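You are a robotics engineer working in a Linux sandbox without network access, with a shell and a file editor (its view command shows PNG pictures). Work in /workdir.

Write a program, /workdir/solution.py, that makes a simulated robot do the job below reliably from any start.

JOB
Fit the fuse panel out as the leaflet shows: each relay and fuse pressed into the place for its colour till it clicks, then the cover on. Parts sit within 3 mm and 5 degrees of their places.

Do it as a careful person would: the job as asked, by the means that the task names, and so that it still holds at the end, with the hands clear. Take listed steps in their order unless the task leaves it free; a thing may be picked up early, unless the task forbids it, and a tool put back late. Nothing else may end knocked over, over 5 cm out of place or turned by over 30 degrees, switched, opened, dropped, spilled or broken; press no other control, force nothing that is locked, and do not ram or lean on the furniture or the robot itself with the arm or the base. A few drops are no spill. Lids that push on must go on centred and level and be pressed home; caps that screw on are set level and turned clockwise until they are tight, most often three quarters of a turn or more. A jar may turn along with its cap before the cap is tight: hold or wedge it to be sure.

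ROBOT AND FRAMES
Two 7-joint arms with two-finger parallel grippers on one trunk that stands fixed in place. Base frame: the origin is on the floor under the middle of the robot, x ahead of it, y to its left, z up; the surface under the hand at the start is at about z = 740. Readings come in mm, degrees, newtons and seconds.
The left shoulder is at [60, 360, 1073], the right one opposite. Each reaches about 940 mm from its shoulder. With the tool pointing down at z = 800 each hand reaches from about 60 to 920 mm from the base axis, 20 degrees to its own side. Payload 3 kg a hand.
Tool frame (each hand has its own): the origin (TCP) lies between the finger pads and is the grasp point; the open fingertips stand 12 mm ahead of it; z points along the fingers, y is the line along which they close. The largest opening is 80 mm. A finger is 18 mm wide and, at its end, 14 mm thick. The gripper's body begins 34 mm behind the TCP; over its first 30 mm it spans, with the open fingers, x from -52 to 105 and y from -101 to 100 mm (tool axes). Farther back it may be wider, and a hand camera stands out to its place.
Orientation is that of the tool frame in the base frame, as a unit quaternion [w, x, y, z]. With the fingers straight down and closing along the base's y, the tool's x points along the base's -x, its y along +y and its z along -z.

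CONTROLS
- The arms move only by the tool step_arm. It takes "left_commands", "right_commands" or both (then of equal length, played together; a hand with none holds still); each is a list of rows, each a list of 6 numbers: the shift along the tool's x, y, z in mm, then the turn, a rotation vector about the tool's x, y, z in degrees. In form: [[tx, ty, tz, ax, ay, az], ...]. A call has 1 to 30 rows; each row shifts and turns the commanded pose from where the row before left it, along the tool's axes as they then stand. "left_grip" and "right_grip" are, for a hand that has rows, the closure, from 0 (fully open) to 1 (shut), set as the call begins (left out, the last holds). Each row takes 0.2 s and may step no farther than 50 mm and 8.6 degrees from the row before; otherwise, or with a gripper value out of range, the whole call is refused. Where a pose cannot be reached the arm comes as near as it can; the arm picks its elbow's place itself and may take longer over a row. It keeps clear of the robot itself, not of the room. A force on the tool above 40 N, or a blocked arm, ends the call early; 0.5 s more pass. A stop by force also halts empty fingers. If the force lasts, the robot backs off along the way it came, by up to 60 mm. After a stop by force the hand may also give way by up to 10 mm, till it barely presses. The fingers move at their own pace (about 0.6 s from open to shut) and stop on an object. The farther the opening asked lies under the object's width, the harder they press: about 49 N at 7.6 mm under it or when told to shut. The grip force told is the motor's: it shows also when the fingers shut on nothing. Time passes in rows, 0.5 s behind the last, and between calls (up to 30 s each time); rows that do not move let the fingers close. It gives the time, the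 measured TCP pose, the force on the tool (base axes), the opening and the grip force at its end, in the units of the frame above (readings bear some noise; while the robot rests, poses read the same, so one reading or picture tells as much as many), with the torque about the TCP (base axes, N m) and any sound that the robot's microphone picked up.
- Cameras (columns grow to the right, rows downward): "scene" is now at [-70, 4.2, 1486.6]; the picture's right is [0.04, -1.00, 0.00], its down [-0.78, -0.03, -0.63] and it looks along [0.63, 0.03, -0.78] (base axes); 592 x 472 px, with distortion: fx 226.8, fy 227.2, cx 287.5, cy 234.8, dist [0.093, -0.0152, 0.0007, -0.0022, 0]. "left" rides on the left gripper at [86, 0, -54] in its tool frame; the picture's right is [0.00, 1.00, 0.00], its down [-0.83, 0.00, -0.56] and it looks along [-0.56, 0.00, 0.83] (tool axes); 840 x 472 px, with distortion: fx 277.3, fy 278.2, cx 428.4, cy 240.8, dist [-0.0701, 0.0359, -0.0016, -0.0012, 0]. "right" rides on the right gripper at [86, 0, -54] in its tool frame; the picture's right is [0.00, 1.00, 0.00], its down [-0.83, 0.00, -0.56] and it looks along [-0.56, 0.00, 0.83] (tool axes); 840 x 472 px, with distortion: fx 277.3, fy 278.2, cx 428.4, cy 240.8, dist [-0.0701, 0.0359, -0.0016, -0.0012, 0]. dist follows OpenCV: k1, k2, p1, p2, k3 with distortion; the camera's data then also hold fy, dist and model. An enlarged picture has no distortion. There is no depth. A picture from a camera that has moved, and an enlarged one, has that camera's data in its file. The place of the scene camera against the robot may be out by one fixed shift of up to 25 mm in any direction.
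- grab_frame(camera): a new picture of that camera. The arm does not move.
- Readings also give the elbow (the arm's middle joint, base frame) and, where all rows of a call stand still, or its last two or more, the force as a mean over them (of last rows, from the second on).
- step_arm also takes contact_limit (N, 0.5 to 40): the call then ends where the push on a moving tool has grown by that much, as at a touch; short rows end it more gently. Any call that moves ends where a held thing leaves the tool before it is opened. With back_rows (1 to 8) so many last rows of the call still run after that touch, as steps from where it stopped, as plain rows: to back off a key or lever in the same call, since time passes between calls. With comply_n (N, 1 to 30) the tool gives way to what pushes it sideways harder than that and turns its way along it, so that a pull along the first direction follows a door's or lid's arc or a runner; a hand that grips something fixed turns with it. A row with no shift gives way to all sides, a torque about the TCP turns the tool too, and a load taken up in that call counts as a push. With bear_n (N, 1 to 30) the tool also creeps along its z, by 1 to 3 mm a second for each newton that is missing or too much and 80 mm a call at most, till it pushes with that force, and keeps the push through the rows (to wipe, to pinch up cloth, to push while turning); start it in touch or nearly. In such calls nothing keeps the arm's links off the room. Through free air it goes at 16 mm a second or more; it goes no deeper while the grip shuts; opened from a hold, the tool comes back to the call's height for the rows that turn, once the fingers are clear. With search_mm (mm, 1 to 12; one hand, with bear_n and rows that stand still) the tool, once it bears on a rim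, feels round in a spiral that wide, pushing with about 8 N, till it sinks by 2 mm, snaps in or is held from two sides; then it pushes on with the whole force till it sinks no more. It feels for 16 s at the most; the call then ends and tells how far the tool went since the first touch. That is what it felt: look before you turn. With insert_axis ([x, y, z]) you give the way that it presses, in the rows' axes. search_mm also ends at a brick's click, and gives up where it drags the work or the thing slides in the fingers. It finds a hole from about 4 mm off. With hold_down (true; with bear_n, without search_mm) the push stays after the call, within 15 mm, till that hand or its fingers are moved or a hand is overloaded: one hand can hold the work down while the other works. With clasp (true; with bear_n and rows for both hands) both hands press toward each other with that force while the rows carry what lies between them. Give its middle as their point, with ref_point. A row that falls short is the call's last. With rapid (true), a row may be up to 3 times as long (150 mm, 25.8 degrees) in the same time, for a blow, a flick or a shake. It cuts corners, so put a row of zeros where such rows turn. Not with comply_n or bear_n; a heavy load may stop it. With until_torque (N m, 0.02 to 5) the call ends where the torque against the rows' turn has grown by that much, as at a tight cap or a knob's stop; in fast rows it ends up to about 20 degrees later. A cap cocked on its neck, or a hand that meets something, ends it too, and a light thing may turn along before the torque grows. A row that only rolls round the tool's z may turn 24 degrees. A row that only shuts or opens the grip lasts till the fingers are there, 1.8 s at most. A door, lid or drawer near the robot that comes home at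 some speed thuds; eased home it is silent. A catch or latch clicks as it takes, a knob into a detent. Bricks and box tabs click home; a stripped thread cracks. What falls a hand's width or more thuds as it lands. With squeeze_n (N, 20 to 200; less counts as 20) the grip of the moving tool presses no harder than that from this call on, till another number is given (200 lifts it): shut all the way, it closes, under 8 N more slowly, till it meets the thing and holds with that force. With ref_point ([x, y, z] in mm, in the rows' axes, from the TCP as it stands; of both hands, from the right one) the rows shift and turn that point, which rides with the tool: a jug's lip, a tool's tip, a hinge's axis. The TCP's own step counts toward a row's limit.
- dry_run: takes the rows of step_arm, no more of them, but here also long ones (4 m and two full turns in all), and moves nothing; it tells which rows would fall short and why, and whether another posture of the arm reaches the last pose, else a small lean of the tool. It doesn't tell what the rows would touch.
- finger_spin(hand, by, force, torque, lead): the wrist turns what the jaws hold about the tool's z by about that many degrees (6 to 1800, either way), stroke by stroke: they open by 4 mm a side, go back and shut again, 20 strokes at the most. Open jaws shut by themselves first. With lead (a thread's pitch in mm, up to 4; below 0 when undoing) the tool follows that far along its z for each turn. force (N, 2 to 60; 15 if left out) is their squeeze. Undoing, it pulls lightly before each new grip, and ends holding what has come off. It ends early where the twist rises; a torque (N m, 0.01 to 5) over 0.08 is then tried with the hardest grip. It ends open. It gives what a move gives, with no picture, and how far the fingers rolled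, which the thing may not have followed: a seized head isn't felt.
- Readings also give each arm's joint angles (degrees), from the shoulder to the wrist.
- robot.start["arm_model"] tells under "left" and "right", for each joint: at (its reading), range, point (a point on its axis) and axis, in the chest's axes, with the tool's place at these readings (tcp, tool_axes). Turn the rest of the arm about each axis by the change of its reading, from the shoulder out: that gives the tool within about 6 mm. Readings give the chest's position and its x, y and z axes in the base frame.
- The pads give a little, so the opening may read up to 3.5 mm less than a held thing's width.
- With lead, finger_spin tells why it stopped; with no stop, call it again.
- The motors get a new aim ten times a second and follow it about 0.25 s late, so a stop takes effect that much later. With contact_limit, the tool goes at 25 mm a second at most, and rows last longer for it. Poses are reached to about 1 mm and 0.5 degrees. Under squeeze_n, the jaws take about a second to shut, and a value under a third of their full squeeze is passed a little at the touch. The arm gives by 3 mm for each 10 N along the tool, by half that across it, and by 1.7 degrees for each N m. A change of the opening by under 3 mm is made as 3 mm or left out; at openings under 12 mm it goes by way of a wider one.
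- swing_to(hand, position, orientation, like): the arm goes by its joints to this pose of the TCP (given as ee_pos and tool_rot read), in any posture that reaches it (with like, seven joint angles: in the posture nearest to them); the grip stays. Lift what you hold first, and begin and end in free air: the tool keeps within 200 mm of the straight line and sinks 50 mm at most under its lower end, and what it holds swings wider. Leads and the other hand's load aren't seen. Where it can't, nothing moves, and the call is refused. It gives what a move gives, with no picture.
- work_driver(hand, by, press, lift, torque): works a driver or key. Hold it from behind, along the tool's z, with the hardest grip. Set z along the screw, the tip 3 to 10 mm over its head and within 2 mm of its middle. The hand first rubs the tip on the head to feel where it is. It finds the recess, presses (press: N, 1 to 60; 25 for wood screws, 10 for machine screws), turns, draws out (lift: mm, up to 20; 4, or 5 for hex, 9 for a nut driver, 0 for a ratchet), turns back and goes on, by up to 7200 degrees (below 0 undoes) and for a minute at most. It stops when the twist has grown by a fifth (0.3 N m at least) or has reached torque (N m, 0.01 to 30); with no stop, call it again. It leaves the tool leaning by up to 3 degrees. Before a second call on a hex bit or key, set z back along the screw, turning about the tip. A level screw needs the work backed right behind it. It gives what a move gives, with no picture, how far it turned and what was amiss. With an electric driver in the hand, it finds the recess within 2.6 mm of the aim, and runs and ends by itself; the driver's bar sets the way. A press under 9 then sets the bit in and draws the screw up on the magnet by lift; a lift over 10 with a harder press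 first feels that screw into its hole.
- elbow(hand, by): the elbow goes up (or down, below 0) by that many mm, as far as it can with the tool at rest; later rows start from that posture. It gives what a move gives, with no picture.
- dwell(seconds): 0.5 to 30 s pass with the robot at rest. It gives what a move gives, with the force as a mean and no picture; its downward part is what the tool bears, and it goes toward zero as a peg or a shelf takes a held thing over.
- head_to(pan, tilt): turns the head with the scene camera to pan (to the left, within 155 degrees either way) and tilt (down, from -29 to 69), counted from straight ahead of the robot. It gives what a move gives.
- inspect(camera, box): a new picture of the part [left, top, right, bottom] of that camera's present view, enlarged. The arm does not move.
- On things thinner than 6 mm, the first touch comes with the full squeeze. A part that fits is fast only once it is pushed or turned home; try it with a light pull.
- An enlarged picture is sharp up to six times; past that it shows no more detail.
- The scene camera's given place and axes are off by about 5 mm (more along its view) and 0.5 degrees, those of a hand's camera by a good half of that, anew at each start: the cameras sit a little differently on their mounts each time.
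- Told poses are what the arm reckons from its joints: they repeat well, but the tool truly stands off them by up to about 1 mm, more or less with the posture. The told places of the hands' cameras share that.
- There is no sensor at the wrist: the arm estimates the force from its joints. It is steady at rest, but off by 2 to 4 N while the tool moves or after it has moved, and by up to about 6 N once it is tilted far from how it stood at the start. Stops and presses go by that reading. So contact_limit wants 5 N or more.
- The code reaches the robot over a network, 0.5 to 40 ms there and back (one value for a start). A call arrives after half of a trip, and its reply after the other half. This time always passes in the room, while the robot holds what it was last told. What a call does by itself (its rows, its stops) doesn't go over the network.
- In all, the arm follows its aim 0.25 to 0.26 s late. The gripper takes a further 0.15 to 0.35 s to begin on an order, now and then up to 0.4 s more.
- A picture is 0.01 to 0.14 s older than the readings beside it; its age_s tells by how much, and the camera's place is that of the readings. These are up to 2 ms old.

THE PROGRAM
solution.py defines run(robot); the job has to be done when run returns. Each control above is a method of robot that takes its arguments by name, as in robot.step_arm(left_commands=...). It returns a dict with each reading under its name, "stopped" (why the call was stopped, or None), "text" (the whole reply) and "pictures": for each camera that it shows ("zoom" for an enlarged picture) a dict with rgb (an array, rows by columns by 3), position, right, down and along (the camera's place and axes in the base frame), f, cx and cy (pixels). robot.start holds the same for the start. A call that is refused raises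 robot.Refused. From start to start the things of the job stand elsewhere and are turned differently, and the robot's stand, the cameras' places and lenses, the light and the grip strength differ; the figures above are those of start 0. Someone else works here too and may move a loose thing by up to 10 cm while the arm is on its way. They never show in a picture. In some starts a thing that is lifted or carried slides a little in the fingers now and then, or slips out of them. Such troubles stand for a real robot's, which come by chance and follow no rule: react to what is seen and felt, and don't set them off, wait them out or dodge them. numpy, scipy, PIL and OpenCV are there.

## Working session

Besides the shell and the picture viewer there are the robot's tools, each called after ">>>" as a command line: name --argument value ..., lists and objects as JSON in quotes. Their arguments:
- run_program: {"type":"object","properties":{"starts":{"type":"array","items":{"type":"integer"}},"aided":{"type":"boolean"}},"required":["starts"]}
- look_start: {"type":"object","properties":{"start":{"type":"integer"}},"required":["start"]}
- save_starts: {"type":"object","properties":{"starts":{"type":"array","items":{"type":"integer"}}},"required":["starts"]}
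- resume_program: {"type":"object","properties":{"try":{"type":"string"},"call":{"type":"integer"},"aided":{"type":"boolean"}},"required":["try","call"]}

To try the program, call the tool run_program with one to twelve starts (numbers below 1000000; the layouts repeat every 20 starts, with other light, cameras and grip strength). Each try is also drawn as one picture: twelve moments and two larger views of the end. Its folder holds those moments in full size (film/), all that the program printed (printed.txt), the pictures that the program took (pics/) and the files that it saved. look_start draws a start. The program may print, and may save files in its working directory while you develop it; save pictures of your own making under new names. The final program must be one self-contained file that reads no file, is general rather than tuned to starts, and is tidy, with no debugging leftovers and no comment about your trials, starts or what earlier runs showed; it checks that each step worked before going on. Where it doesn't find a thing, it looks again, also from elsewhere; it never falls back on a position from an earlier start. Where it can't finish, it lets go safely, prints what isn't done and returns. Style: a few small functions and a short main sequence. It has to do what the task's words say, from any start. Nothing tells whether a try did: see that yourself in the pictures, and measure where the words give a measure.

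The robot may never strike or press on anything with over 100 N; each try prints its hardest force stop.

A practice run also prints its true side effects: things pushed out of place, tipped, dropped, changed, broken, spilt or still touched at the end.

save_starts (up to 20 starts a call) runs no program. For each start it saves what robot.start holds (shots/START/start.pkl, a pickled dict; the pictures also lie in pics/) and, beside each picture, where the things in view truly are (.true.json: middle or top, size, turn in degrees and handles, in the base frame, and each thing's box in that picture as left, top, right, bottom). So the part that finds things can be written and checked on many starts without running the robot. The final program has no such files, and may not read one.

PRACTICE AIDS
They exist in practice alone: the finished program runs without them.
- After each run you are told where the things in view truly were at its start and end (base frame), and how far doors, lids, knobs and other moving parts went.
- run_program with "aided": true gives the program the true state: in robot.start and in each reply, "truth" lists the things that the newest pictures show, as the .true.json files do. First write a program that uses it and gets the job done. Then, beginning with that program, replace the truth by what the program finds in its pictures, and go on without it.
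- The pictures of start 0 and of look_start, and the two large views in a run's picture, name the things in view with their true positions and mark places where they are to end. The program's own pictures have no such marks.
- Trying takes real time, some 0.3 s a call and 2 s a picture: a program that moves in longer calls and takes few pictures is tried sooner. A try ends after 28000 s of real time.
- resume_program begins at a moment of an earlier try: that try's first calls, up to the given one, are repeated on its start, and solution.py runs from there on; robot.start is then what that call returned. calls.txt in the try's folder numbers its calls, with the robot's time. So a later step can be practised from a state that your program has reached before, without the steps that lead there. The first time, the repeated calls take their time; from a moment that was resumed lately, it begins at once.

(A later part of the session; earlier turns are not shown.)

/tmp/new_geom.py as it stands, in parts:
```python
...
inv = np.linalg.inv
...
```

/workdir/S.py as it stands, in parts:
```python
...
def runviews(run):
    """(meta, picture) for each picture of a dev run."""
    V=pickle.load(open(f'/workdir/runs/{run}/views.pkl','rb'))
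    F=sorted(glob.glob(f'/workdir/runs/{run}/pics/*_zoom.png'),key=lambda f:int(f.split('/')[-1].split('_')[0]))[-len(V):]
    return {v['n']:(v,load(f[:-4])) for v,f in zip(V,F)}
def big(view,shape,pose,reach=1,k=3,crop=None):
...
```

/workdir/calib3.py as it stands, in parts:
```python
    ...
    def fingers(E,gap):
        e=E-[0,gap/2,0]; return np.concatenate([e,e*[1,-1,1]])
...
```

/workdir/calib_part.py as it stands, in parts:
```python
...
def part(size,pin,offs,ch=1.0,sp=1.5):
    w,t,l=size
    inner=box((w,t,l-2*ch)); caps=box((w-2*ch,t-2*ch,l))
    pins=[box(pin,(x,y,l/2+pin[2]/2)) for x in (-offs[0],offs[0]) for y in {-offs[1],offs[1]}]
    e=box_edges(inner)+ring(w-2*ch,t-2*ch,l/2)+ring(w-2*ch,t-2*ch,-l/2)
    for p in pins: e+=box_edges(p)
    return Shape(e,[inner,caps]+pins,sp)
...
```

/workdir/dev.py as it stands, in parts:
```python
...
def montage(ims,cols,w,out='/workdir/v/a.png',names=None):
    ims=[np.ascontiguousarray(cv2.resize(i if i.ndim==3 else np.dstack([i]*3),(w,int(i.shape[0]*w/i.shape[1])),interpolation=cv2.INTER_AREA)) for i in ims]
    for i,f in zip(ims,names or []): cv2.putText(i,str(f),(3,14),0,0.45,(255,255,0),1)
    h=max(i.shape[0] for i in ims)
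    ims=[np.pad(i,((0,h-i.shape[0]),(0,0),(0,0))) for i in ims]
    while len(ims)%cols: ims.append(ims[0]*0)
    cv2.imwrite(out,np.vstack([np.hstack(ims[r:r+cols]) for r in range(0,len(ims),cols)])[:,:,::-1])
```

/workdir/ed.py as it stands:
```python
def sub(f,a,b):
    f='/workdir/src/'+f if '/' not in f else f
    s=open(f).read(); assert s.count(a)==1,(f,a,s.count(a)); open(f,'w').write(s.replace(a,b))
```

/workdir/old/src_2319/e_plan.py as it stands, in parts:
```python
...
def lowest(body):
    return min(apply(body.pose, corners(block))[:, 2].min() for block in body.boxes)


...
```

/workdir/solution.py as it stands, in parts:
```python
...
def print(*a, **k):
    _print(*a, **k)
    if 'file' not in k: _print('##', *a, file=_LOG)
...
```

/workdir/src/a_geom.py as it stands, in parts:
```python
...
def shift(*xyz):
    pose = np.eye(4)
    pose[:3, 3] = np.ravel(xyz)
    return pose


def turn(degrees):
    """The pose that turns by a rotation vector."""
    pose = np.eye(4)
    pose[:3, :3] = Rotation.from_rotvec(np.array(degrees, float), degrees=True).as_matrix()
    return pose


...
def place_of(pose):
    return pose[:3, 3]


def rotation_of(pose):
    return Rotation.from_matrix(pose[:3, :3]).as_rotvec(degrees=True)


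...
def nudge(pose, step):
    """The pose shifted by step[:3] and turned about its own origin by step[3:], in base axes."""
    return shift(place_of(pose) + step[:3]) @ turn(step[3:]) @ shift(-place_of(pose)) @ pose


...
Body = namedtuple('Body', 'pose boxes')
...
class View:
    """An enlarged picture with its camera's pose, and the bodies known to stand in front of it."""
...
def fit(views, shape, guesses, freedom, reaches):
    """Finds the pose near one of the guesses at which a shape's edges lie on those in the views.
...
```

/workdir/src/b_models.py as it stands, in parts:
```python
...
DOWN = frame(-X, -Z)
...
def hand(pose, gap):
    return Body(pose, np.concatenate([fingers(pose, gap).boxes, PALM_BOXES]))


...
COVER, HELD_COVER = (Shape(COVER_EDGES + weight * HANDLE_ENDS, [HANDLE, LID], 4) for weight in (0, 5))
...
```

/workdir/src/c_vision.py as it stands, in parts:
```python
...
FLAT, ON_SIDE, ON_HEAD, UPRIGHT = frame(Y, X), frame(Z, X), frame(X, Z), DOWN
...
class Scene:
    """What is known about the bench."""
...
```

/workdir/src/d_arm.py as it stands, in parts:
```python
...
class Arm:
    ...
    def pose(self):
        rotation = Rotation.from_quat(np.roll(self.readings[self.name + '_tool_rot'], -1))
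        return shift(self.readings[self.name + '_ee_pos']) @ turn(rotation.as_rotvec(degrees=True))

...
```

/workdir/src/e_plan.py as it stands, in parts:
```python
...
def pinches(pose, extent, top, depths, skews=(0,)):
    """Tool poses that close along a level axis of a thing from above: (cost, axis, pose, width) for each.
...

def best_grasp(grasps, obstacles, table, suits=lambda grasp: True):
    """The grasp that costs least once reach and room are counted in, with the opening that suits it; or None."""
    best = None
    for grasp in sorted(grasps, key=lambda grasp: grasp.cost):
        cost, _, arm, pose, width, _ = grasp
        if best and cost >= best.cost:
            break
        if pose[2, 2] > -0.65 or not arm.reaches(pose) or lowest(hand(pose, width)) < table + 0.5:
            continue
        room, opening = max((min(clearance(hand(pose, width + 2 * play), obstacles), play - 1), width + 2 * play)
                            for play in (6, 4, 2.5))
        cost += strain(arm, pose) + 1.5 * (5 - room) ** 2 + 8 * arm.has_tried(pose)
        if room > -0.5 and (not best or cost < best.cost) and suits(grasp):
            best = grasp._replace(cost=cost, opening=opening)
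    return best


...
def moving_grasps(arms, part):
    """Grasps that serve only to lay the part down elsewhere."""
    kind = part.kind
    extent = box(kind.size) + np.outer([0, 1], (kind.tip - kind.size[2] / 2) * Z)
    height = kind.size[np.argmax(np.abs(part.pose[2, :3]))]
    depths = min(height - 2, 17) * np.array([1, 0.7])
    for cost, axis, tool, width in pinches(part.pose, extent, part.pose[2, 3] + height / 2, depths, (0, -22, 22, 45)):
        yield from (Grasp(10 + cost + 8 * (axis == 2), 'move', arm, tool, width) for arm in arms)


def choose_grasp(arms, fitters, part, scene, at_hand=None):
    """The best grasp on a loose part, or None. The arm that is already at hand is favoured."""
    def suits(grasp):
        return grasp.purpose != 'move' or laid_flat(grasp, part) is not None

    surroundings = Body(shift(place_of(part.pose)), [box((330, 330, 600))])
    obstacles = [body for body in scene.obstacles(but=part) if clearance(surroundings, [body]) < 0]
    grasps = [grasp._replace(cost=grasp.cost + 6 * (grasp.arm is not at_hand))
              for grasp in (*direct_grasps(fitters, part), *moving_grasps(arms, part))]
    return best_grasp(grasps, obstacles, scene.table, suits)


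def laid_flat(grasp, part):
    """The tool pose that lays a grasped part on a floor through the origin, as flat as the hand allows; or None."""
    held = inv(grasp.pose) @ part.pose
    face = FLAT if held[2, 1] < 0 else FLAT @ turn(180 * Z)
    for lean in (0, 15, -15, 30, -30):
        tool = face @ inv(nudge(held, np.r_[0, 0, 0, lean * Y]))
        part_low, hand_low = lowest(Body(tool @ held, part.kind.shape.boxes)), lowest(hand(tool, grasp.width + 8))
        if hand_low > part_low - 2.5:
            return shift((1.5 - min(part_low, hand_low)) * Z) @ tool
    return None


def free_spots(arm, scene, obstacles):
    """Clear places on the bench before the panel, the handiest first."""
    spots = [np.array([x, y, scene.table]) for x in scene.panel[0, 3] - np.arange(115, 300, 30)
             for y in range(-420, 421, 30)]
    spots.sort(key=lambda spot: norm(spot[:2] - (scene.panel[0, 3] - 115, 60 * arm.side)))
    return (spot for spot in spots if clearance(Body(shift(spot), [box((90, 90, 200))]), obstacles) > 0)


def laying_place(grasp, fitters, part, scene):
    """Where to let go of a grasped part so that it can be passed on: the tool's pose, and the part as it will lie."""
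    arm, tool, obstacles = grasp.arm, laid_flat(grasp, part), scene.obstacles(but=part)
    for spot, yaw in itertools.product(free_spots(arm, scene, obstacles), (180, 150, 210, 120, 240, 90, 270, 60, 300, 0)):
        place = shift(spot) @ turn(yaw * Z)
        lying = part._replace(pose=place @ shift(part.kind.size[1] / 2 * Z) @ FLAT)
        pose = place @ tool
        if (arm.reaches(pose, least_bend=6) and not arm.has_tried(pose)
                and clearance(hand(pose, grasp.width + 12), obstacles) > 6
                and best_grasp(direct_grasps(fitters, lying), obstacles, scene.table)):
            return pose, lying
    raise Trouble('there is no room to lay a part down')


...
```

```bash
cd /workdir; cat > e1.py <<'EOF'
from ed import sub
f='e_plan.py'
sub(f,"def best_grasp(grasps, obstacles, table, suits=lambda grasp: True):","def best_grasp(grasps, obstacles, table, drawback=lambda grasp: 0):")
sub(f,'''        if room > -0.5 and (not best or cost < best.cost) and suits(grasp):
            best = grasp._replace(cost=cost, opening=opening)
''','''        if room > -0.5 and (not best or cost < best.cost):
            found = grasp._replace(cost=cost + drawback(grasp), opening=opening)
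            best = found if not best or found.cost < best.cost else best
''')
sub(f,'''    depths = min(height - 2, 17) * np.array([1, 0.7])
    for cost, axis, tool, width in pinches(part.pose, extent, part.pose[2, 3] + height / 2, depths, (0, -22, 22, 45)):
''','''    depths, skews = min(height - 2, 17) * np.array([1, 0.7, 0.45]), (0, -22, 22, 45, 90)
    for cost, axis, tool, width in pinches(part.pose, extent, part.pose[2, 3] + height / 2, depths, skews):
''')
sub(f,'''    def suits(grasp):
        return grasp.purpose != 'move' or laid_flat(grasp, part) is not None
''','''    def drawback(grasp):
        return 50 * (grasp.purpose == 'move' and not laying(grasp, part)[1])
''')
sub(f,"scene.table, suits)","scene.table, drawback)")
s=open('src/'+f).read()
a=s.index('def laid_flat('); b=s.index('def free_spots(')
s=s[:a]+'''def laying(grasp, part):
    """The tool pose that lays a grasped part on a floor through the origin, and whether it will come to lie flat."""
    held = inv(grasp.pose) @ part.pose
    face = FLAT if held[2, 1] < 0 else FLAT @ turn(180 * Z)
    tools = [face @ inv(nudge(held, np.r_[0, 0, 0, lean * Y])) for lean in (0, 15, -15, 30, -30)]
    for tool in [*tools, DOWN]:
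        part_low, hand_low = lowest(Body(tool @ held, part.kind.shape.boxes)), lowest(hand(tool, grasp.width + 8))
        if hand_low > part_low - 2.5 or tool is DOWN:
            return shift((1.5 - min(part_low, hand_low)) * Z) @ tool, tool is not DOWN


'''+s[b:]
open('src/'+f,'w').write(s)
sub(f,"grasp.arm, laid_flat(grasp, part), scene","grasp.arm, laying(grasp, part)[0], scene")
EOF
python e1.py; rm e1.py; python t_ng.py; python t_plan.py 0 1 2 3 4 5 6 7 8 9 10 11 12 13 14 15 16 17 18 19
```

```text
030_start22 [[ -0.97   0.24  -0.01 830.69]
 [ -0.24  -0.97  -0.   -44.26]
 [ -0.01   0.     1.   754.73]]
('move', 'right', np.float64(72.91527959481876), np.float64(22.000000000000036), np.float64(34.000000000000036), array([[  0.81,   0.24,   0.53, 830.69],
       [  0.2 ,  -0.97,   0.13, -44.25],
       [  0.54,   0.  ,  -0.84, 766.43]])) 0.8s
[[   1.     -0.      0.    560.  ]
 [  -0.     -1.      0.   -150.  ]
 [   0.      0.     -1.    769.39]]
030_start25 [[  0.     1.    -0.   703.42]
 [ -0.31  -0.    -0.95  -2.13]
 [ -0.95   0.     0.31 787.37]]
('move', 'right', np.float64(66.0), np.float64(22.0000000000001), np.float64(34.0000000000001), array([[ -0.  ,  -1.  ,   0.  , 703.4 ],
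       [ -1.  ,   0.  ,  -0.  ,  -2.13],
       [  0.  ,  -0.  ,  -1.  , 796.97]])) 4.0s
[[  1.    -0.     0.   560.  ]
 [ -0.    -1.     0.   -90.  ]
 [  0.     0.    -1.   768.23]]
030_start31 [[  0.44   0.03  -0.9  603.18]
 [ -0.01   1.     0.02 -44.93]
 [  0.9    0.     0.44 774.06]]
('move', 'left', np.float64(46.47133586280053), np.float64(43.3281648095197), np.float64(55.3281648095197), array([[  0.03,   1.  ,  -0.  , 597.69],
       [  1.  ,  -0.03,   0.  , -44.79],
       [  0.  ,  -0.  ,  -1.  , 793.51]])) 1.7s
[[  0.42   0.55   0.72 442.94]
 [  0.28  -0.83   0.48  55.25]
 [  0.87  -0.    -0.5  763.95]]
0 r r*28/0 r*28/0 r l l l*29/0 l l l l*33/0 cover r 14 0 3s
1 r r r r(1.1) l*29/1 r l l l l*29/11 l cover r 14 0 2s
2 r r*28/0 r l l l l l*29/22 l*33/1 l r*33/0 cover r 14 22 3s
3 r*28/0 r r r l*29/11 l l l l l*29/11 l cover r 14 0 2s
4 r r r r l*29/22 l l l*29/11 l*33/0 l l cover r 14 0 3s
5 r l*36/22 r*36/1 r l*29/1 l*33/22 l*33/1 l*29/1 l l*29/1 l*33/11 cover r 14 22 4s
6 r*28/11 r r*28/22 r l l*33/1 l l*29/1 l l l cover r 14 0 3s
7 r r*28/0 r r l*33/22 l r l l l l cover r 14 0 2s
8 r*28/0 r l*36/0 r l*29/1 l l l*29/22 l l*33/2 l cover r 14 0 3s
9 r*28/0 r r l l l l l*29/11 l*29/11 l l cover r 14 0 3s
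10 r r r l l l*33/11 l l l*44/0 l l cover r 14 0 3s
11 l r r r*28/11 l*29/22 l*33/0 r l r l l cover r 14 0 3s
12 r r*28/11 r r*44/22 l*33/0 l l l*33/0 l*33/0 l l cover r 14 0 4s
13 r*28/22 r r r l*29/33 l l l l*29/11(1.6) r l cover r 14 0 4s
14 r r l l*28/11 l*29/0 l l l l*33/11 l*33/11 l*33/0 cover r 14 0 4s
15 r r r r*28/3 l l r l r*33/11 l l*29/1 cover r 14 22 3s
16 r l*28/11 r r l*33/0 l l r l l*29/1 l cover r 14 0 3s
17 r*36/0 r r l l*33/0 r*33/11 l r r*29/22 l l cover r 14 0 3s
18 r l r*28/0 l l l l*39/11 l*29/1 l l*33/22 l cover r 14 0 3s
19 r r*36/22 r l l*29/0 l*29/0 l l l l l*44/0 cover r 56 22 3s
```

```bash
cd /workdir; ./build fault
```

```text
1470 solution.py
```

>>> run_program --starts '[22,25,31,46]'

```text
start 22: the program ran to its end; ended at 1510 s after 962 calls; force stops 0; side effects: none; picture: runs/031_start22/film.png
truly, at the start (base frame, mm): fuse panel cover middle [914.0, -299.0, 768.0], turned 26.0 degrees; green blade fuse middle [787.0, -159.0, 744.0], turned 57.0 degrees; red blade fuse middle [768.0, 164.0, 744.0], turned -138.0 degrees; yellow blade fuse middle [552.0, 48.0, 744.0], turned -112.0 degrees; blue blade fuse middle [796.0, 36.0, 744.0], turned 152.0 degrees; yellow blade fuse middle [746.0, 354.0, 744.0], turned -127.0 degrees; orange blade fuse middle [585.0, 158.0, 744.0], turned -121.0 degrees; green blade fuse middle [744.0, 274.0, 744.0], turned -104.0 degrees; white plug-in relay middle [538.0, -377.0, 751.0], turned -153.0 degrees; purple plug-in relay middle [475.0, -200.0, 751.0], turned -51.0 degrees; purple plug-in relay middle [794.0, -457.0, 751.0], turned 53.0 degrees; teal plug-in relay middle [517.0, -68.0, 751.0], turned 59.0 degrees; relay strip middle [635.0, -335.0, 749.0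], turned -90.0 degrees; fuse strip middle [665.0, 255.0, 749.0], turned -90.0 degrees
truly, at the end (base frame, mm): fuse panel cover middle [675.0, -50.0, 792.0], turned 90.0 degrees; green blade fuse middle [653.0, -137.0, 775.0], turned -90.0 degrees; red blade fuse middle [653.0, 8.0, 775.0], turned 90.0 degrees; yellow blade fuse middle [653.0, -79.0, 775.0], turned 90.0 degrees; blue blade fuse middle [653.0, -50.0, 776.0], turned 90.0 degrees; yellow blade fuse middle [653.0, -21.0, 775.0], turned -90.0 degrees; orange blade fuse middle [653.0, -108.0, 775.0], turned 90.0 degrees; green blade fuse middle [653.0, 37.0, 775.0], turned 90.0 degrees; white plug-in relay middle [703.0, 25.0, 778.0], turned -90.0 degrees; purple plug-in relay middle [703.0, -75.0, 778.0], turned -90.0 degrees; purple plug-in relay middle [703.0, -25.0, 779.0], turned -90.0 degrees; teal plug-in relay middle [703.0, -125.0, 779.0], turned 90.0 degrees; relay strip middle [634.0, -335.0, 749.0], turned -90.0 degrees; fuse strip middle [665.0, 255.0, 749.0], turned -90.0 degrees
Setback: INJECTED drop in insert at [703. -26. 854.].
Setback: INJECTED drop in set_down at [ 609. -104.  848.].
Setback: INJECTED drop in hand_over at [615. 103. 854.].
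Setback: INJECTED drop in insert at [554. -13. 862.].
Setback: INJECTED drop in set_down at [500. 120. 824.].
Setback: INJECTED drop in insert at [639. -20. 855.].
Setback: INJECTED drop in put_cover_on at [ 675. -260.  867.].
Setback: INJECTED drop in put_cover_on at [675. -45. 860.].

start 25: the program ran to its end; ended at 1708 s after 1084 calls; force stops 0; side effects: none; picture: runs/031_start25/film.png
truly, at the start (base frame, mm): fuse panel cover middle [865.0, -293.0, 768.0], turned 2.0 degrees; green blade fuse middle [651.0, 140.0, 748.0], turned 83.0 degrees; red blade fuse middle [886.0, 297.0, 744.0], turned 68.0 degrees; yellow blade fuse middle [723.0, 301.0, 744.0], turned 85.0 degrees; blue blade fuse middle [774.0, 128.0, 744.0], turned -111.0 degrees; yellow blade fuse middle [493.0, 138.0, 744.0], turned 51.0 degrees; orange blade fuse middle [732.0, 236.0, 744.0], turned -140.0 degrees; green blade fuse middle [581.0, 384.0, 744.0], turned -22.0 degrees; white plug-in relay middle [549.0, -182.0, 751.0], turned -9.0 degrees; purple plug-in relay middle [716.0, -312.0, 751.0], turned 115.0 degrees; purple plug-in relay middle [800.0, 12.0, 751.0], turned 69.0 degrees; teal plug-in relay middle [504.0, -8.0, 751.0], turned -140.0 degrees; fuse strip middle [665.0, 305.0, 749.0], turned -90.0 degrees; relay strip middle [635.0, -285.0, 749.0], turned -90.0 degrees; leaflet middle [966.0, 37.0, 873.0], turned -84.0 degrees
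truly, at the end (base frame, mm): fuse panel cover middle [660.0, -11.0, 797.0], turned 91.0 degrees; green blade fuse middle [653.0, -87.0, 775.0], turned -90.0 degrees; red blade fuse middle [653.0, 58.0, 775.0], turned 90.0 degrees; yellow blade fuse middle [653.0, 29.0, 775.0], turned 90.0 degrees; blue blade fuse middle [653.0, 0.0, 775.0], turned 90.0 degrees; yellow blade fuse middle [653.0, -29.0, 775.0], turned 90.0 degrees; orange blade fuse middle [653.0, -58.0, 775.0], turned 90.0 degrees; green blade fuse middle [653.0, 87.0, 775.0], turned -90.0 degrees; white plug-in relay middle [703.0, 75.0, 779.0], turned -90.0 degrees; purple plug-in relay middle [703.0, 25.0, 778.0], turned 90.0 degrees; purple plug-in relay middle [703.0, -25.0, 778.0], turned 90.0 degrees; teal plug-in relay middle [703.0, -75.0, 779.0], turned -90.0 degrees; relay strip middle [635.0, -285.0, 749.0], turned -90.0 degrees; fuse strip middle [665.0, 305.0, 749.0], turned -90.0 degrees
Setback: INJECTED drop in insert at [703.  25. 854.].
Setback: INJECTED drop in hand_over at [525.  11. 863.].
Setback: INJECTED drop in insert at [608. -18. 858.].
Setback: INJECTED drop in hand_over at [515. -10. 860.].
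Setback: INJECTED drop in set_down at [560.  60. 848.].
Setback: INJECTED drop in hand_over at [525.  12. 842.].
Setback: INJECTED drop in put_cover_on at [674.   0. 861.].
Setback: the cover was not found.
Setback: the cover was not found.
Setback: the cover was not found.
Setback: the cover was not found.
Setback: the cover was not found.
Setback: the cover was not found.
Setback: the cover was not found.
Setback: the cover was not found.
Setback: the cover was not found.
Not fitted: the cover.

start 31: the program ran to its end; ended at 1394 s after 916 calls; force stops 0; side effects: none; picture: runs/031_start31/film.png
truly, at the start (base frame, mm): fuse panel cover middle [664.0, -377.0, 768.0], turned -91.0 degrees; green blade fuse middle [616.0, 128.0, 744.0], turned -174.0 degrees; red blade fuse middle [689.0, 137.0, 744.0], turned 106.0 degrees; yellow blade fuse middle [425.0, 78.0, 744.0], turned -88.0 degrees; blue blade fuse middle [337.0, 142.0, 744.0], turned -143.0 degrees; yellow blade fuse middle [375.0, -16.0, 744.0], turned -79.0 degrees; orange blade fuse middle [690.0, 287.0, 744.0], turned -152.0 degrees; green blade fuse middle [687.0, 229.0, 744.0], turned -160.0 degrees; white plug-in relay middle [446.0, 4.0, 751.0], turned 4.0 degrees; purple plug-in relay middle [450.0, -144.0, 751.0], turned 180.0 degrees; purple plug-in relay middle [541.0, -192.0, 754.0], turned -72.0 degrees; teal plug-in relay middle [696.0, -104.0, 751.0], turned -16.0 degrees; fuse strip middle [565.0, 255.0, 749.0], turned -90.0 degrees; relay strip middle [535.0, -335.0, 749.0], turned -90.0 degrees; leaflet middle [849.0, -29.0, 873.0], turned -88.0 degrees
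truly, at the end (base frame, mm): fuse panel cover middle [664.0, -377.0, 768.0], turned -91.0 degrees; green blade fuse middle [616.0, 128.0, 744.0], turned -174.0 degrees; red blade fuse middle [553.0, 8.0, 775.0], turned 90.0 degrees; yellow blade fuse middle [553.0, -21.0, 775.0], turned 90.0 degrees; blue blade fuse middle [607.0, -46.0, 774.0], turned 82.0 degrees; yellow blade fuse middle [599.0, 3.0, 777.0], turned -88.0 degrees; orange blade fuse middle [690.0, 287.0, 744.0], turned -152.0 degrees; green blade fuse middle [553.0, 37.0, 775.0], turned -90.0 degrees; white plug-in relay middle [603.0, 25.0, 778.0], turned 90.0 degrees; purple plug-in relay middle [603.0, -25.0, 779.0], turned -90.0 degrees; purple plug-in relay middle [603.0, -75.0, 778.0], turned 90.0 degrees; teal plug-in relay middle [603.0, -125.0, 778.0], turned -90.0 degrees; relay strip middle [536.0, -336.0, 749.0], turned -90.0 degrees; fuse strip middle [565.0, 255.0, 749.0], turned -90.0 degrees
Setback: INJECTED drop in hand_over at [ 522. -144.  852.].
Setback: INJECTED drop in hand_over at [469. -11. 862.].
Setback: INJECTED drop in insert at [498.   6. 860.].
Setback: INJECTED drop in insert at [535. -14. 856.].
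Setback: INJECTED drop in insert at [544. -17. 855.].
Setback: no grasp fits the yellow fuse.
Setback: INJECTED drop in insert at [554. -50. 854.].
Setback: the blue fuse is not where it was.
Setback: the blue fuse is not where it was.
Setback: the blue fuse is not where it was.
Setback: no blue part could be taken up.
Setback: the blue fuse is not where it was.
Setback: the blue fuse is not where it was.
Setback: the blue fuse is not where it was.
Setback: no blue part could be taken up.
Setback: the blue fuse is not where it was.
Not fitted: blue fuse, yellow fuse, orange fuse, green fuse, the cover.

start 46: the program ran to its end; ended at 1661 s after 1093 calls; force stops 0; side effects: none; picture: runs/031_start46/film.png
truly, at the start (base frame, mm): fuse panel cover middle [754.0, -289.0, 768.0], turned -88.0 degrees; green blade fuse middle [503.0, 77.0, 744.0], turned 110.0 degrees; red blade fuse middle [779.0, 99.0, 744.0], turned -37.0 degrees; yellow blade fuse middle [491.0, 256.0, 744.0], turned -110.0 degrees; blue blade fuse middle [608.0, 437.0, 744.0], turned -56.0 degrees; yellow blade fuse middle [718.0, 237.0, 744.0], turned 164.0 degrees; orange blade fuse middle [560.0, 227.0, 744.0], turned -37.0 degrees; green blade fuse middle [799.0, 316.0, 744.0], turned 7.0 degrees; white plug-in relay middle [664.0, -138.0, 754.0], turned -90.0 degrees; purple plug-in relay middle [558.0, -342.0, 751.0], turned -109.0 degrees; purple plug-in relay middle [804.0, -4.0, 751.0], turned 17.0 degrees; teal plug-in relay middle [618.0, -454.0, 751.0], turned 94.0 degrees; relay strip middle [635.0, -285.0, 749.0], turned -90.0 degrees; fuse strip middle [665.0, 305.0, 749.0], turned -90.0 degrees
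truly, at the end (base frame, mm): fuse panel cover middle [662.0, -16.0, 797.0], turned -90.0 degrees; green blade fuse middle [653.0, -87.0, 775.0], turned 90.0 degrees; red blade fuse middle [653.0, 58.0, 775.0], turned 90.0 degrees; yellow blade fuse middle [653.0, 29.0, 775.0], turned 90.0 degrees; blue blade fuse middle [653.0, 0.0, 775.0], turned 90.0 degrees; yellow blade fuse middle [653.0, -29.0, 775.0], turned 90.0 degrees; orange blade fuse middle [653.0, -58.0, 775.0], turned 90.0 degrees; green blade fuse middle [653.0, 87.0, 775.0], turned 90.0 degrees; white plug-in relay middle [703.0, 75.0, 778.0], turned -90.0 degrees; purple plug-in relay middle [703.0, -25.0, 779.0], turned -90.0 degrees; purple plug-in relay middle [703.0, 25.0, 778.0], turned 90.0 degrees; teal plug-in relay middle [703.0, -75.0, 779.0], turned -90.0 degrees; relay strip middle [635.0, -285.0, 749.0], turned -90.0 degrees; fuse strip middle [665.0, 305.0, 749.0], turned -90.0 degrees
Setback: INJECTED drop in insert at [703.  75. 854.].
Setback: INJECTED drop in insert at [703.  75. 854.].
Setback: INJECTED drop in set_down at [749.  -6. 848.].
Setback: INJECTED drop in set_down at [765.  -7. 822.].
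Setback: INJECTED drop in insert at [659.  23. 855.].
Setback: INJECTED drop in insert at [575.   2. 860.].
Setback: INJECTED drop in put_cover_on at [676.  -1. 858.].
Setback: the cover was not found.
Setback: the cover was not found.
Setback: the cover was not found.
Setback: the cover was not found.
Setback: the cover was not found.
Setback: the cover was not found.
Setback: the cover was not found.
Setback: the cover was not found.
Setback: the cover was not found.
Not fitted: the cover.
```

```bash
cd /workdir; for s in 25 46; do grep -E "inspect|best_of|^##" runs/031_start$s/log.txt | tail -6 | cut -c1-130; done; grep -E "inspect|choose_grasp|best_of|find_parts|^##" runs/031_start31/log.txt | awk '/no grasp fits the yellow/{f=1} {L[NR]=$0} f&&!s{s=NR} END{for(i=s-7;i<s+62;i++) print L[i]}' | awk '/inspe/{c=c" "$1; next} {print c, $0; c=""}' | sed -E 's/(green|red|orange)\[[^]]*\] ?//g' | cut -c1-150
```

```text
1076 inspect {'camera': 'right', 'box': [198, 52, 652, 307]} 
1079 inspect {'camera': 'right', 'box': [206, 56, 648, 305]} 
   > best_of 0.27/33 0.23/25 0.22/22 0.22/22 0.20/18 0.20/18 None 0.0s
   > best_of 0.27/33 0.23/25 0.22/22 0.26/22 0.22/22 0.29/21 None 0.0s
## Setback: the cover was not found.
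## Not fitted: the cover.
1085 inspect {'camera': 'right', 'box': [197, 49, 659, 309]} 
1088 inspect {'camera': 'right', 'box': [203, 51, 656, 305]} 
   > best_of 0.29/40 0.25/28 0.24/27 0.24/25 0.23/24 0.23/23 None 0.0s
   > best_of 0.29/40 0.25/28 0.24/27 0.30/25 0.24/25 0.23/24 None 0.0s
## Setback: the cover was not found.
## Not fitted: the cover.
    > find_parts blue[341. 145. 745.] yellow[479.  20. 755.] yellow[603.  15. 799.] 2.1s
    > choose_grasp press left cost 13.2 w 9.0 op 21.0 [602.75  15.01 811.5 ] lean 1 0.1s
 590    > best_of 0.09/2 None 0.0s
 593    > best_of 0.68/153 0.17/18 0.16/16 0.15/14 0.03/2 0.00/0 [604.34   2.93 774.51] 0.0s
    > choose_grasp None 5.4s
 ## Setback: no grasp fits the yellow fuse.
 601 604 608 613    > best_of 0.90/89 [752.66 -32.02 743.77] 0.0s
    > best_of 0.73/151 0.34/35 0.16/8 0.14/5 [ 661.45 -377.09  786.42] 0.0s
    > find_parts blue[342. 145. 745.] yellow[481.  15. 745.] 0.8s
    > choose_grasp pass left cost 9.0 w 29.2 op 41.2 [474.29  13.01 756.75] lean 4 0.1s
 618    > best_of 0.14/7 None 0.0s
 621    > best_of 0.73/188 0.73/188 0.29/28 0.30/27 0.30/27 0.10/6 [480.37  19.7  754.65] 0.0s
    > choose_grasp move left cost 29.7 w 33.9 op 45.9 [474.48  17.6  775.68] lean 11 0.9s
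    > choose_grasp pass left cost 6.0 w 29.2 op 41.2 [424.15  63.75 754.44] lean 0 0.1s
 634    > best_of 0.76/97 [429.1   56.46 745.13] 0.0s
    > choose_grasp pass left cost 0.0 w 29.2 op 41.2 [422.55  60.2  755.1 ] lean 0 0.1s
 640 652 653    > best_of 0.88/192 [-22.45 -29.06  41.25] 0.0s
    > choose_grasp pass left cost 9.0 w 29.2 op 41.2 [335.31 140.82 754.32] lean 2 0.1s
 673    > best_of 0.77/102 [341.67 145.38 744.84] 0.0s
    > choose_grasp pass left cost 1.9 w 29.2 op 41.2 [335.68 140.9  754.85] lean 0 0.1s
 679 ## Setback: INJECTED drop in insert at [554. -50. 854.].
 698 701 705 708    > best_of 0.65/74 [752.26 -32.79 745.06] 0.0s
    > best_of 0.59/100 0.28/37 0.22/24 0.17/12 0.14/10 0.11/5 [ 661.77 -378.29  786.1 ] 0.0s
    > find_parts blue[601. -54. 787.] yellow[579. -12. 787.] 3.5s
    > choose_grasp move left cost 28.3 w 29.2 op 41.2 [602.09 -47.92 794.44] lean 11 0.7s
 712    > best_of 0.00/0 None 0.0s
 715    > best_of 0.00/0 0.00/0 0.00/0 0.00/0 None 0.0s
 ## Setback: the blue fuse is not where it was.
 723 726 730 733    > best_of 0.81/83 [752.75 -31.93 743.54] 0.0s
    > best_of 0.72/147 0.40/47 [ 661.55 -377.58  786.44] 0.0s
    > find_parts blue[607. -59. 786.] 2.1s
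    > choose_grasp move right cost 19.3 w 29.2 op 41.2 [607.09 -58.99 794.36] lean 11 0.2s
 737    > best_of 0.05/1 None 0.0s
 740    > best_of 0.14/10 0.10/9 0.12/9 0.09/6 0.08/5 0.07/5 None 0.0s
 ## Setback: the blue fuse is not where it was.
 748 751 755 758    > best_of 0.64/59 [753.71 -32.22 744.9 ] 0.0s
    > best_of 0.69/127 0.24/19 0.21/18 0.13/7 [ 661.85 -377.24  787.98] 0.0s
    > find_parts yellow[603.  15. 799.] blue[597. -56. 786.] 2.4s
    > choose_grasp move left cost 26.1 w 29.2 op 41.2 [596.82 -50.13 797.88] lean 2 0.6s
```

```bash
cd /workdir; python - <<'EOF'
from S import *
ims=[]
for run,ks in (('031_start25',(1076,1079)),('031_start46',(1085,)),('031_start31',(590,593,712,715,737,740))):
    R=runviews(run); ims+=[R[k][1]['rgb'] for k in ks]
montage(ims,3,426)
EOF
```

```text
(no output)
```

View /workdir/v/a.png

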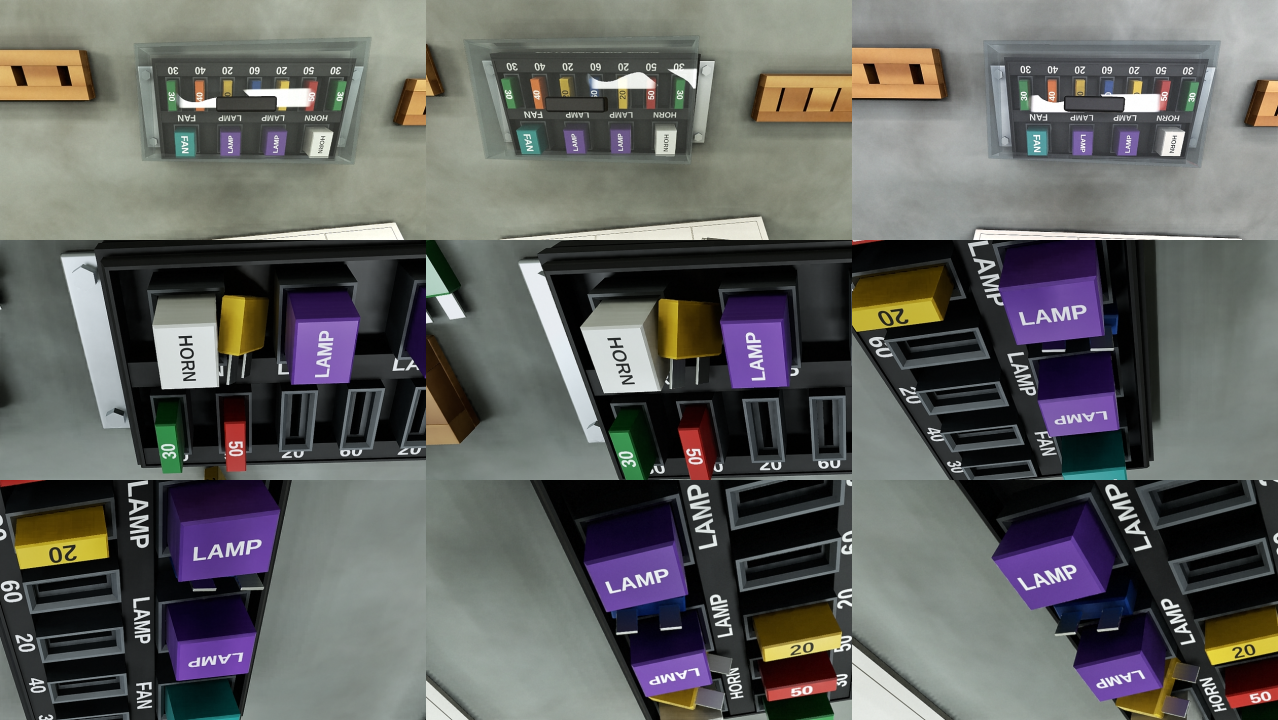

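```bash
cd /workdir; cat > t_cv3.py <<'EOF'
from S import *
np.set_printoptions(precision=1,suppress=True,linewidth=200)
C=[('029_start0',(786,789),(575,-50)),('029_start0',(830,832),(575,-50)),('029_start0',(755,758),(575,-50)),('029_start16',(841,843),(575,-50)),('031_start25',(1076,1079),(675,0)),('031_start46',(1085,1088),(675,0)),('029_start1',(757,759),(575,0))]
RV={}
for run,ks,P in C:
    R=RV.setdefault(run,None) or runviews(run); RV[run]=R
    sc=Scene(); sc.panel=shift(*P,776); e=sc.cover_seat
    V=[View(R[k][1],R[k][0]['tool']@R[k][0]['camera'],[fingers(R[k][0]['tool'],80)]) for k in ks]
    for step,tilts,fr,re in ((16,[(0,0,0)],[8,8,6,6,5,6],[10,8,6,4,3,2,1.5,1.5]),(12,[(0,0,0)],[8,8,6,6,5,6],[9,7,5,4,3,2,1.5,1.5]),(20,[(0,0,0),(12,0,0),(-12,0,0),(0,9,0),(0,-9,0)],[8,8,6,6,5,6],[12,9,7,5,4,3,2,1.5,1.5])):
        t=time.time()
        G=[e@shift(x,y,4)@turn(tl) for x in range(-(84//step)*step,85,step) for y in range(-(48//step)*step,49,step) for tl in tilts]
        f=fit(V,COVER,G,fr,re)
        print(run,ks[0],len(G),'%.2f/%d'%(f.score,f.evidence),place_of(f.pose)-place_of(e),rotation_of(f.pose@inv(e)),'%.1fs'%(time.time()-t))
EOF
python t_cv3.py
```

```text
029_start0 786 77 0.61/173 [-16.7 -66.2   4.3] [  7.2 -11.9   0.8] 0.6s
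029_start0 786 135 0.70/224 [-16.6 -71.5   0.7] [  7.9 -10.6   0.6] 1.1s
029_start0 786 225 0.62/176 [-16.8 -66.2   4.3] [  7.2 -12.    0.7] 2.0s
029_start0 830 77 0.63/183 [-17.  -66.    4.3] [  7.3 -11.8   0.6] 0.6s
029_start0 830 135 0.68/211 [-16.9 -71.    2.1] [  8.2 -11.2   0.4] 1.1s
029_start0 830 225 0.64/187 [-17.  -66.    4.4] [  7.5 -12.    0.6] 2.1s
029_start0 755 77 0.73/240 [ 16.9 -70.3   2.2] [ 5.1  9.4 -2.8] 0.6s
029_start0 755 135 0.73/240 [ 16.9 -70.3   2.2] [ 5.1  9.4 -2.8] 1.1s
029_start0 755 225 0.73/240 [ 16.9 -70.4   2.2] [ 5.1  9.4 -2.8] 2.0s
029_start16 841 77 0.78/279 [10.   1.3  3.9] [ 0.2  4.  -1.7] 0.6s
029_start16 841 135 0.78/279 [10.   1.3  3.9] [ 0.2  4.  -1.7] 1.1s
029_start16 841 225 0.56/143 [1.7 2.9 1.3] [  4.  -13.4  -1.2] 2.0s
031_start25 1076 77 0.47/102 [-16.1  -7.7  -7. ] [ 0.  -5.1  1.2] 0.6s
031_start25 1076 135 0.42/81 [-16.6  -9.3  -6.4] [ 0.2 -2.4  0.3] 1.1s
031_start25 1076 225 0.52/121 [-15.9 -10.1  -9. ] [ 2.7 -3.5  0.9] 2.0s
031_start46 1085 77 0.46/98 [-14.2  -5.4  -7.4] [-2.5 -1.5  0.1] 0.6s
031_start46 1085 135 0.52/117 [-14.6 -13.5  -5.8] [ 2.6 -9.6 -1.5] 1.1s
031_start46 1085 225 0.51/118 [-15.  -17.9  -9.6] [ 0.3 -4.6  0.1] 2.0s
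029_start1 757 77 0.51/118 [ 1.6 -1.8  0. ] [ 0.6  0.1 -0. ] 0.6s
029_start1 757 135 0.51/116 [ 1.  -0.6  1.4] [-0.9 -0.1 -0.3] 1.1s
029_start1 757 225 0.56/139 [ 1.5  1.5 -3.4] [-0.3 -0.6 -0.5] 2.0s
```

```bash
cd /workdir; cat > t_cv4.py <<'EOF'
from S import *
np.set_printoptions(precision=1,suppress=True,linewidth=200)
C=[('031_start25',(1076,1079),(675,0),(-15,-11)),('031_start46',(1085,1088),(675,0),(-13,-16))]
ims=[]
for run,ks,P,off in C:
    R=runviews(run)
    sc=Scene(); sc.panel=shift(*P,776); e=sc.cover_seat
    V=[View(R[k][1],R[k][0]['tool']@R[k][0]['camera'],[fingers(R[k][0]['tool'],80)]) for k in ks]
    F=[fit(V,COVER,[shift(*off,z)@e@turn((a,b,0))],[4,4,4,4,4,4],[6,4,3,2,1.5,1.5]) for z in (0,5,10) for a in (-10,-5,0,5,10) for b in (-6,-3,0,3,6)]
    F.sort(key=lambda f:-f.evidence)
    for f in F[:30:4]: print(run,'%.2f/%d'%(f.score,f.evidence),place_of(f.pose)-place_of(e),rotation_of(f.pose@inv(e)))
    ims+=[big(v,COVER,F[0].pose,1.5,2) for v in V]
montage(ims,2,640)
EOF
python t_cv4.py
```

```text
031_start25 0.56/143 [-17.9 -13.4   3.5] [  5.7 -11.9   0.4]
031_start25 0.52/125 [-16.6 -11.6  -3. ] [ 5.7 -7.5  0.6]
031_start25 0.52/123 [-16.5 -10.9  -3.8] [ 3.4 -6.9  0.9]
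031_start25 0.49/107 [-17.  -13.8  -0.5] [ 8.1 -8.9  0.2]
031_start25 0.48/105 [-17.5 -12.3   3.2] [  4.7 -11.    0.3]
031_start25 0.45/92 [-16.4 -10.6  -1.3] [  1.7 -12.   -0.2]
031_start25 0.44/90 [-15.6 -13.   -7. ] [-2.8 -8.4 -0.2]
031_start25 0.43/81 [-15.9 -13.3  -5.4] [ 1.8 -9.  -0.5]
031_start46 0.63/181 [-16.9 -17.    3.4] [  6.  -12.4  -0.8]
031_start46 0.59/156 [-15.5 -15.9  -1.7] [ 5.4 -7.5 -0.5]
031_start46 0.56/144 [-15.5 -15.2  -1.7] [ 4.1 -7.7 -0.4]
031_start46 0.55/133 [-13.9 -18.3  -7.8] [  2.1 -13.   -0.6]
031_start46 0.53/122 [-15.7 -14.7  -0.9] [ 2.9 -8.3 -0.3]
031_start46 0.52/119 [-15.8 -14.8  -0.2] [ 2.6 -8.6 -0.2]
031_start46 0.49/110 [-15.  -16.3   1. ] [  4.2 -15.9  -0.7]
031_start46 0.45/94 [-13.3 -16.8  -4.6] [-1.7  0.9  0.2]
```

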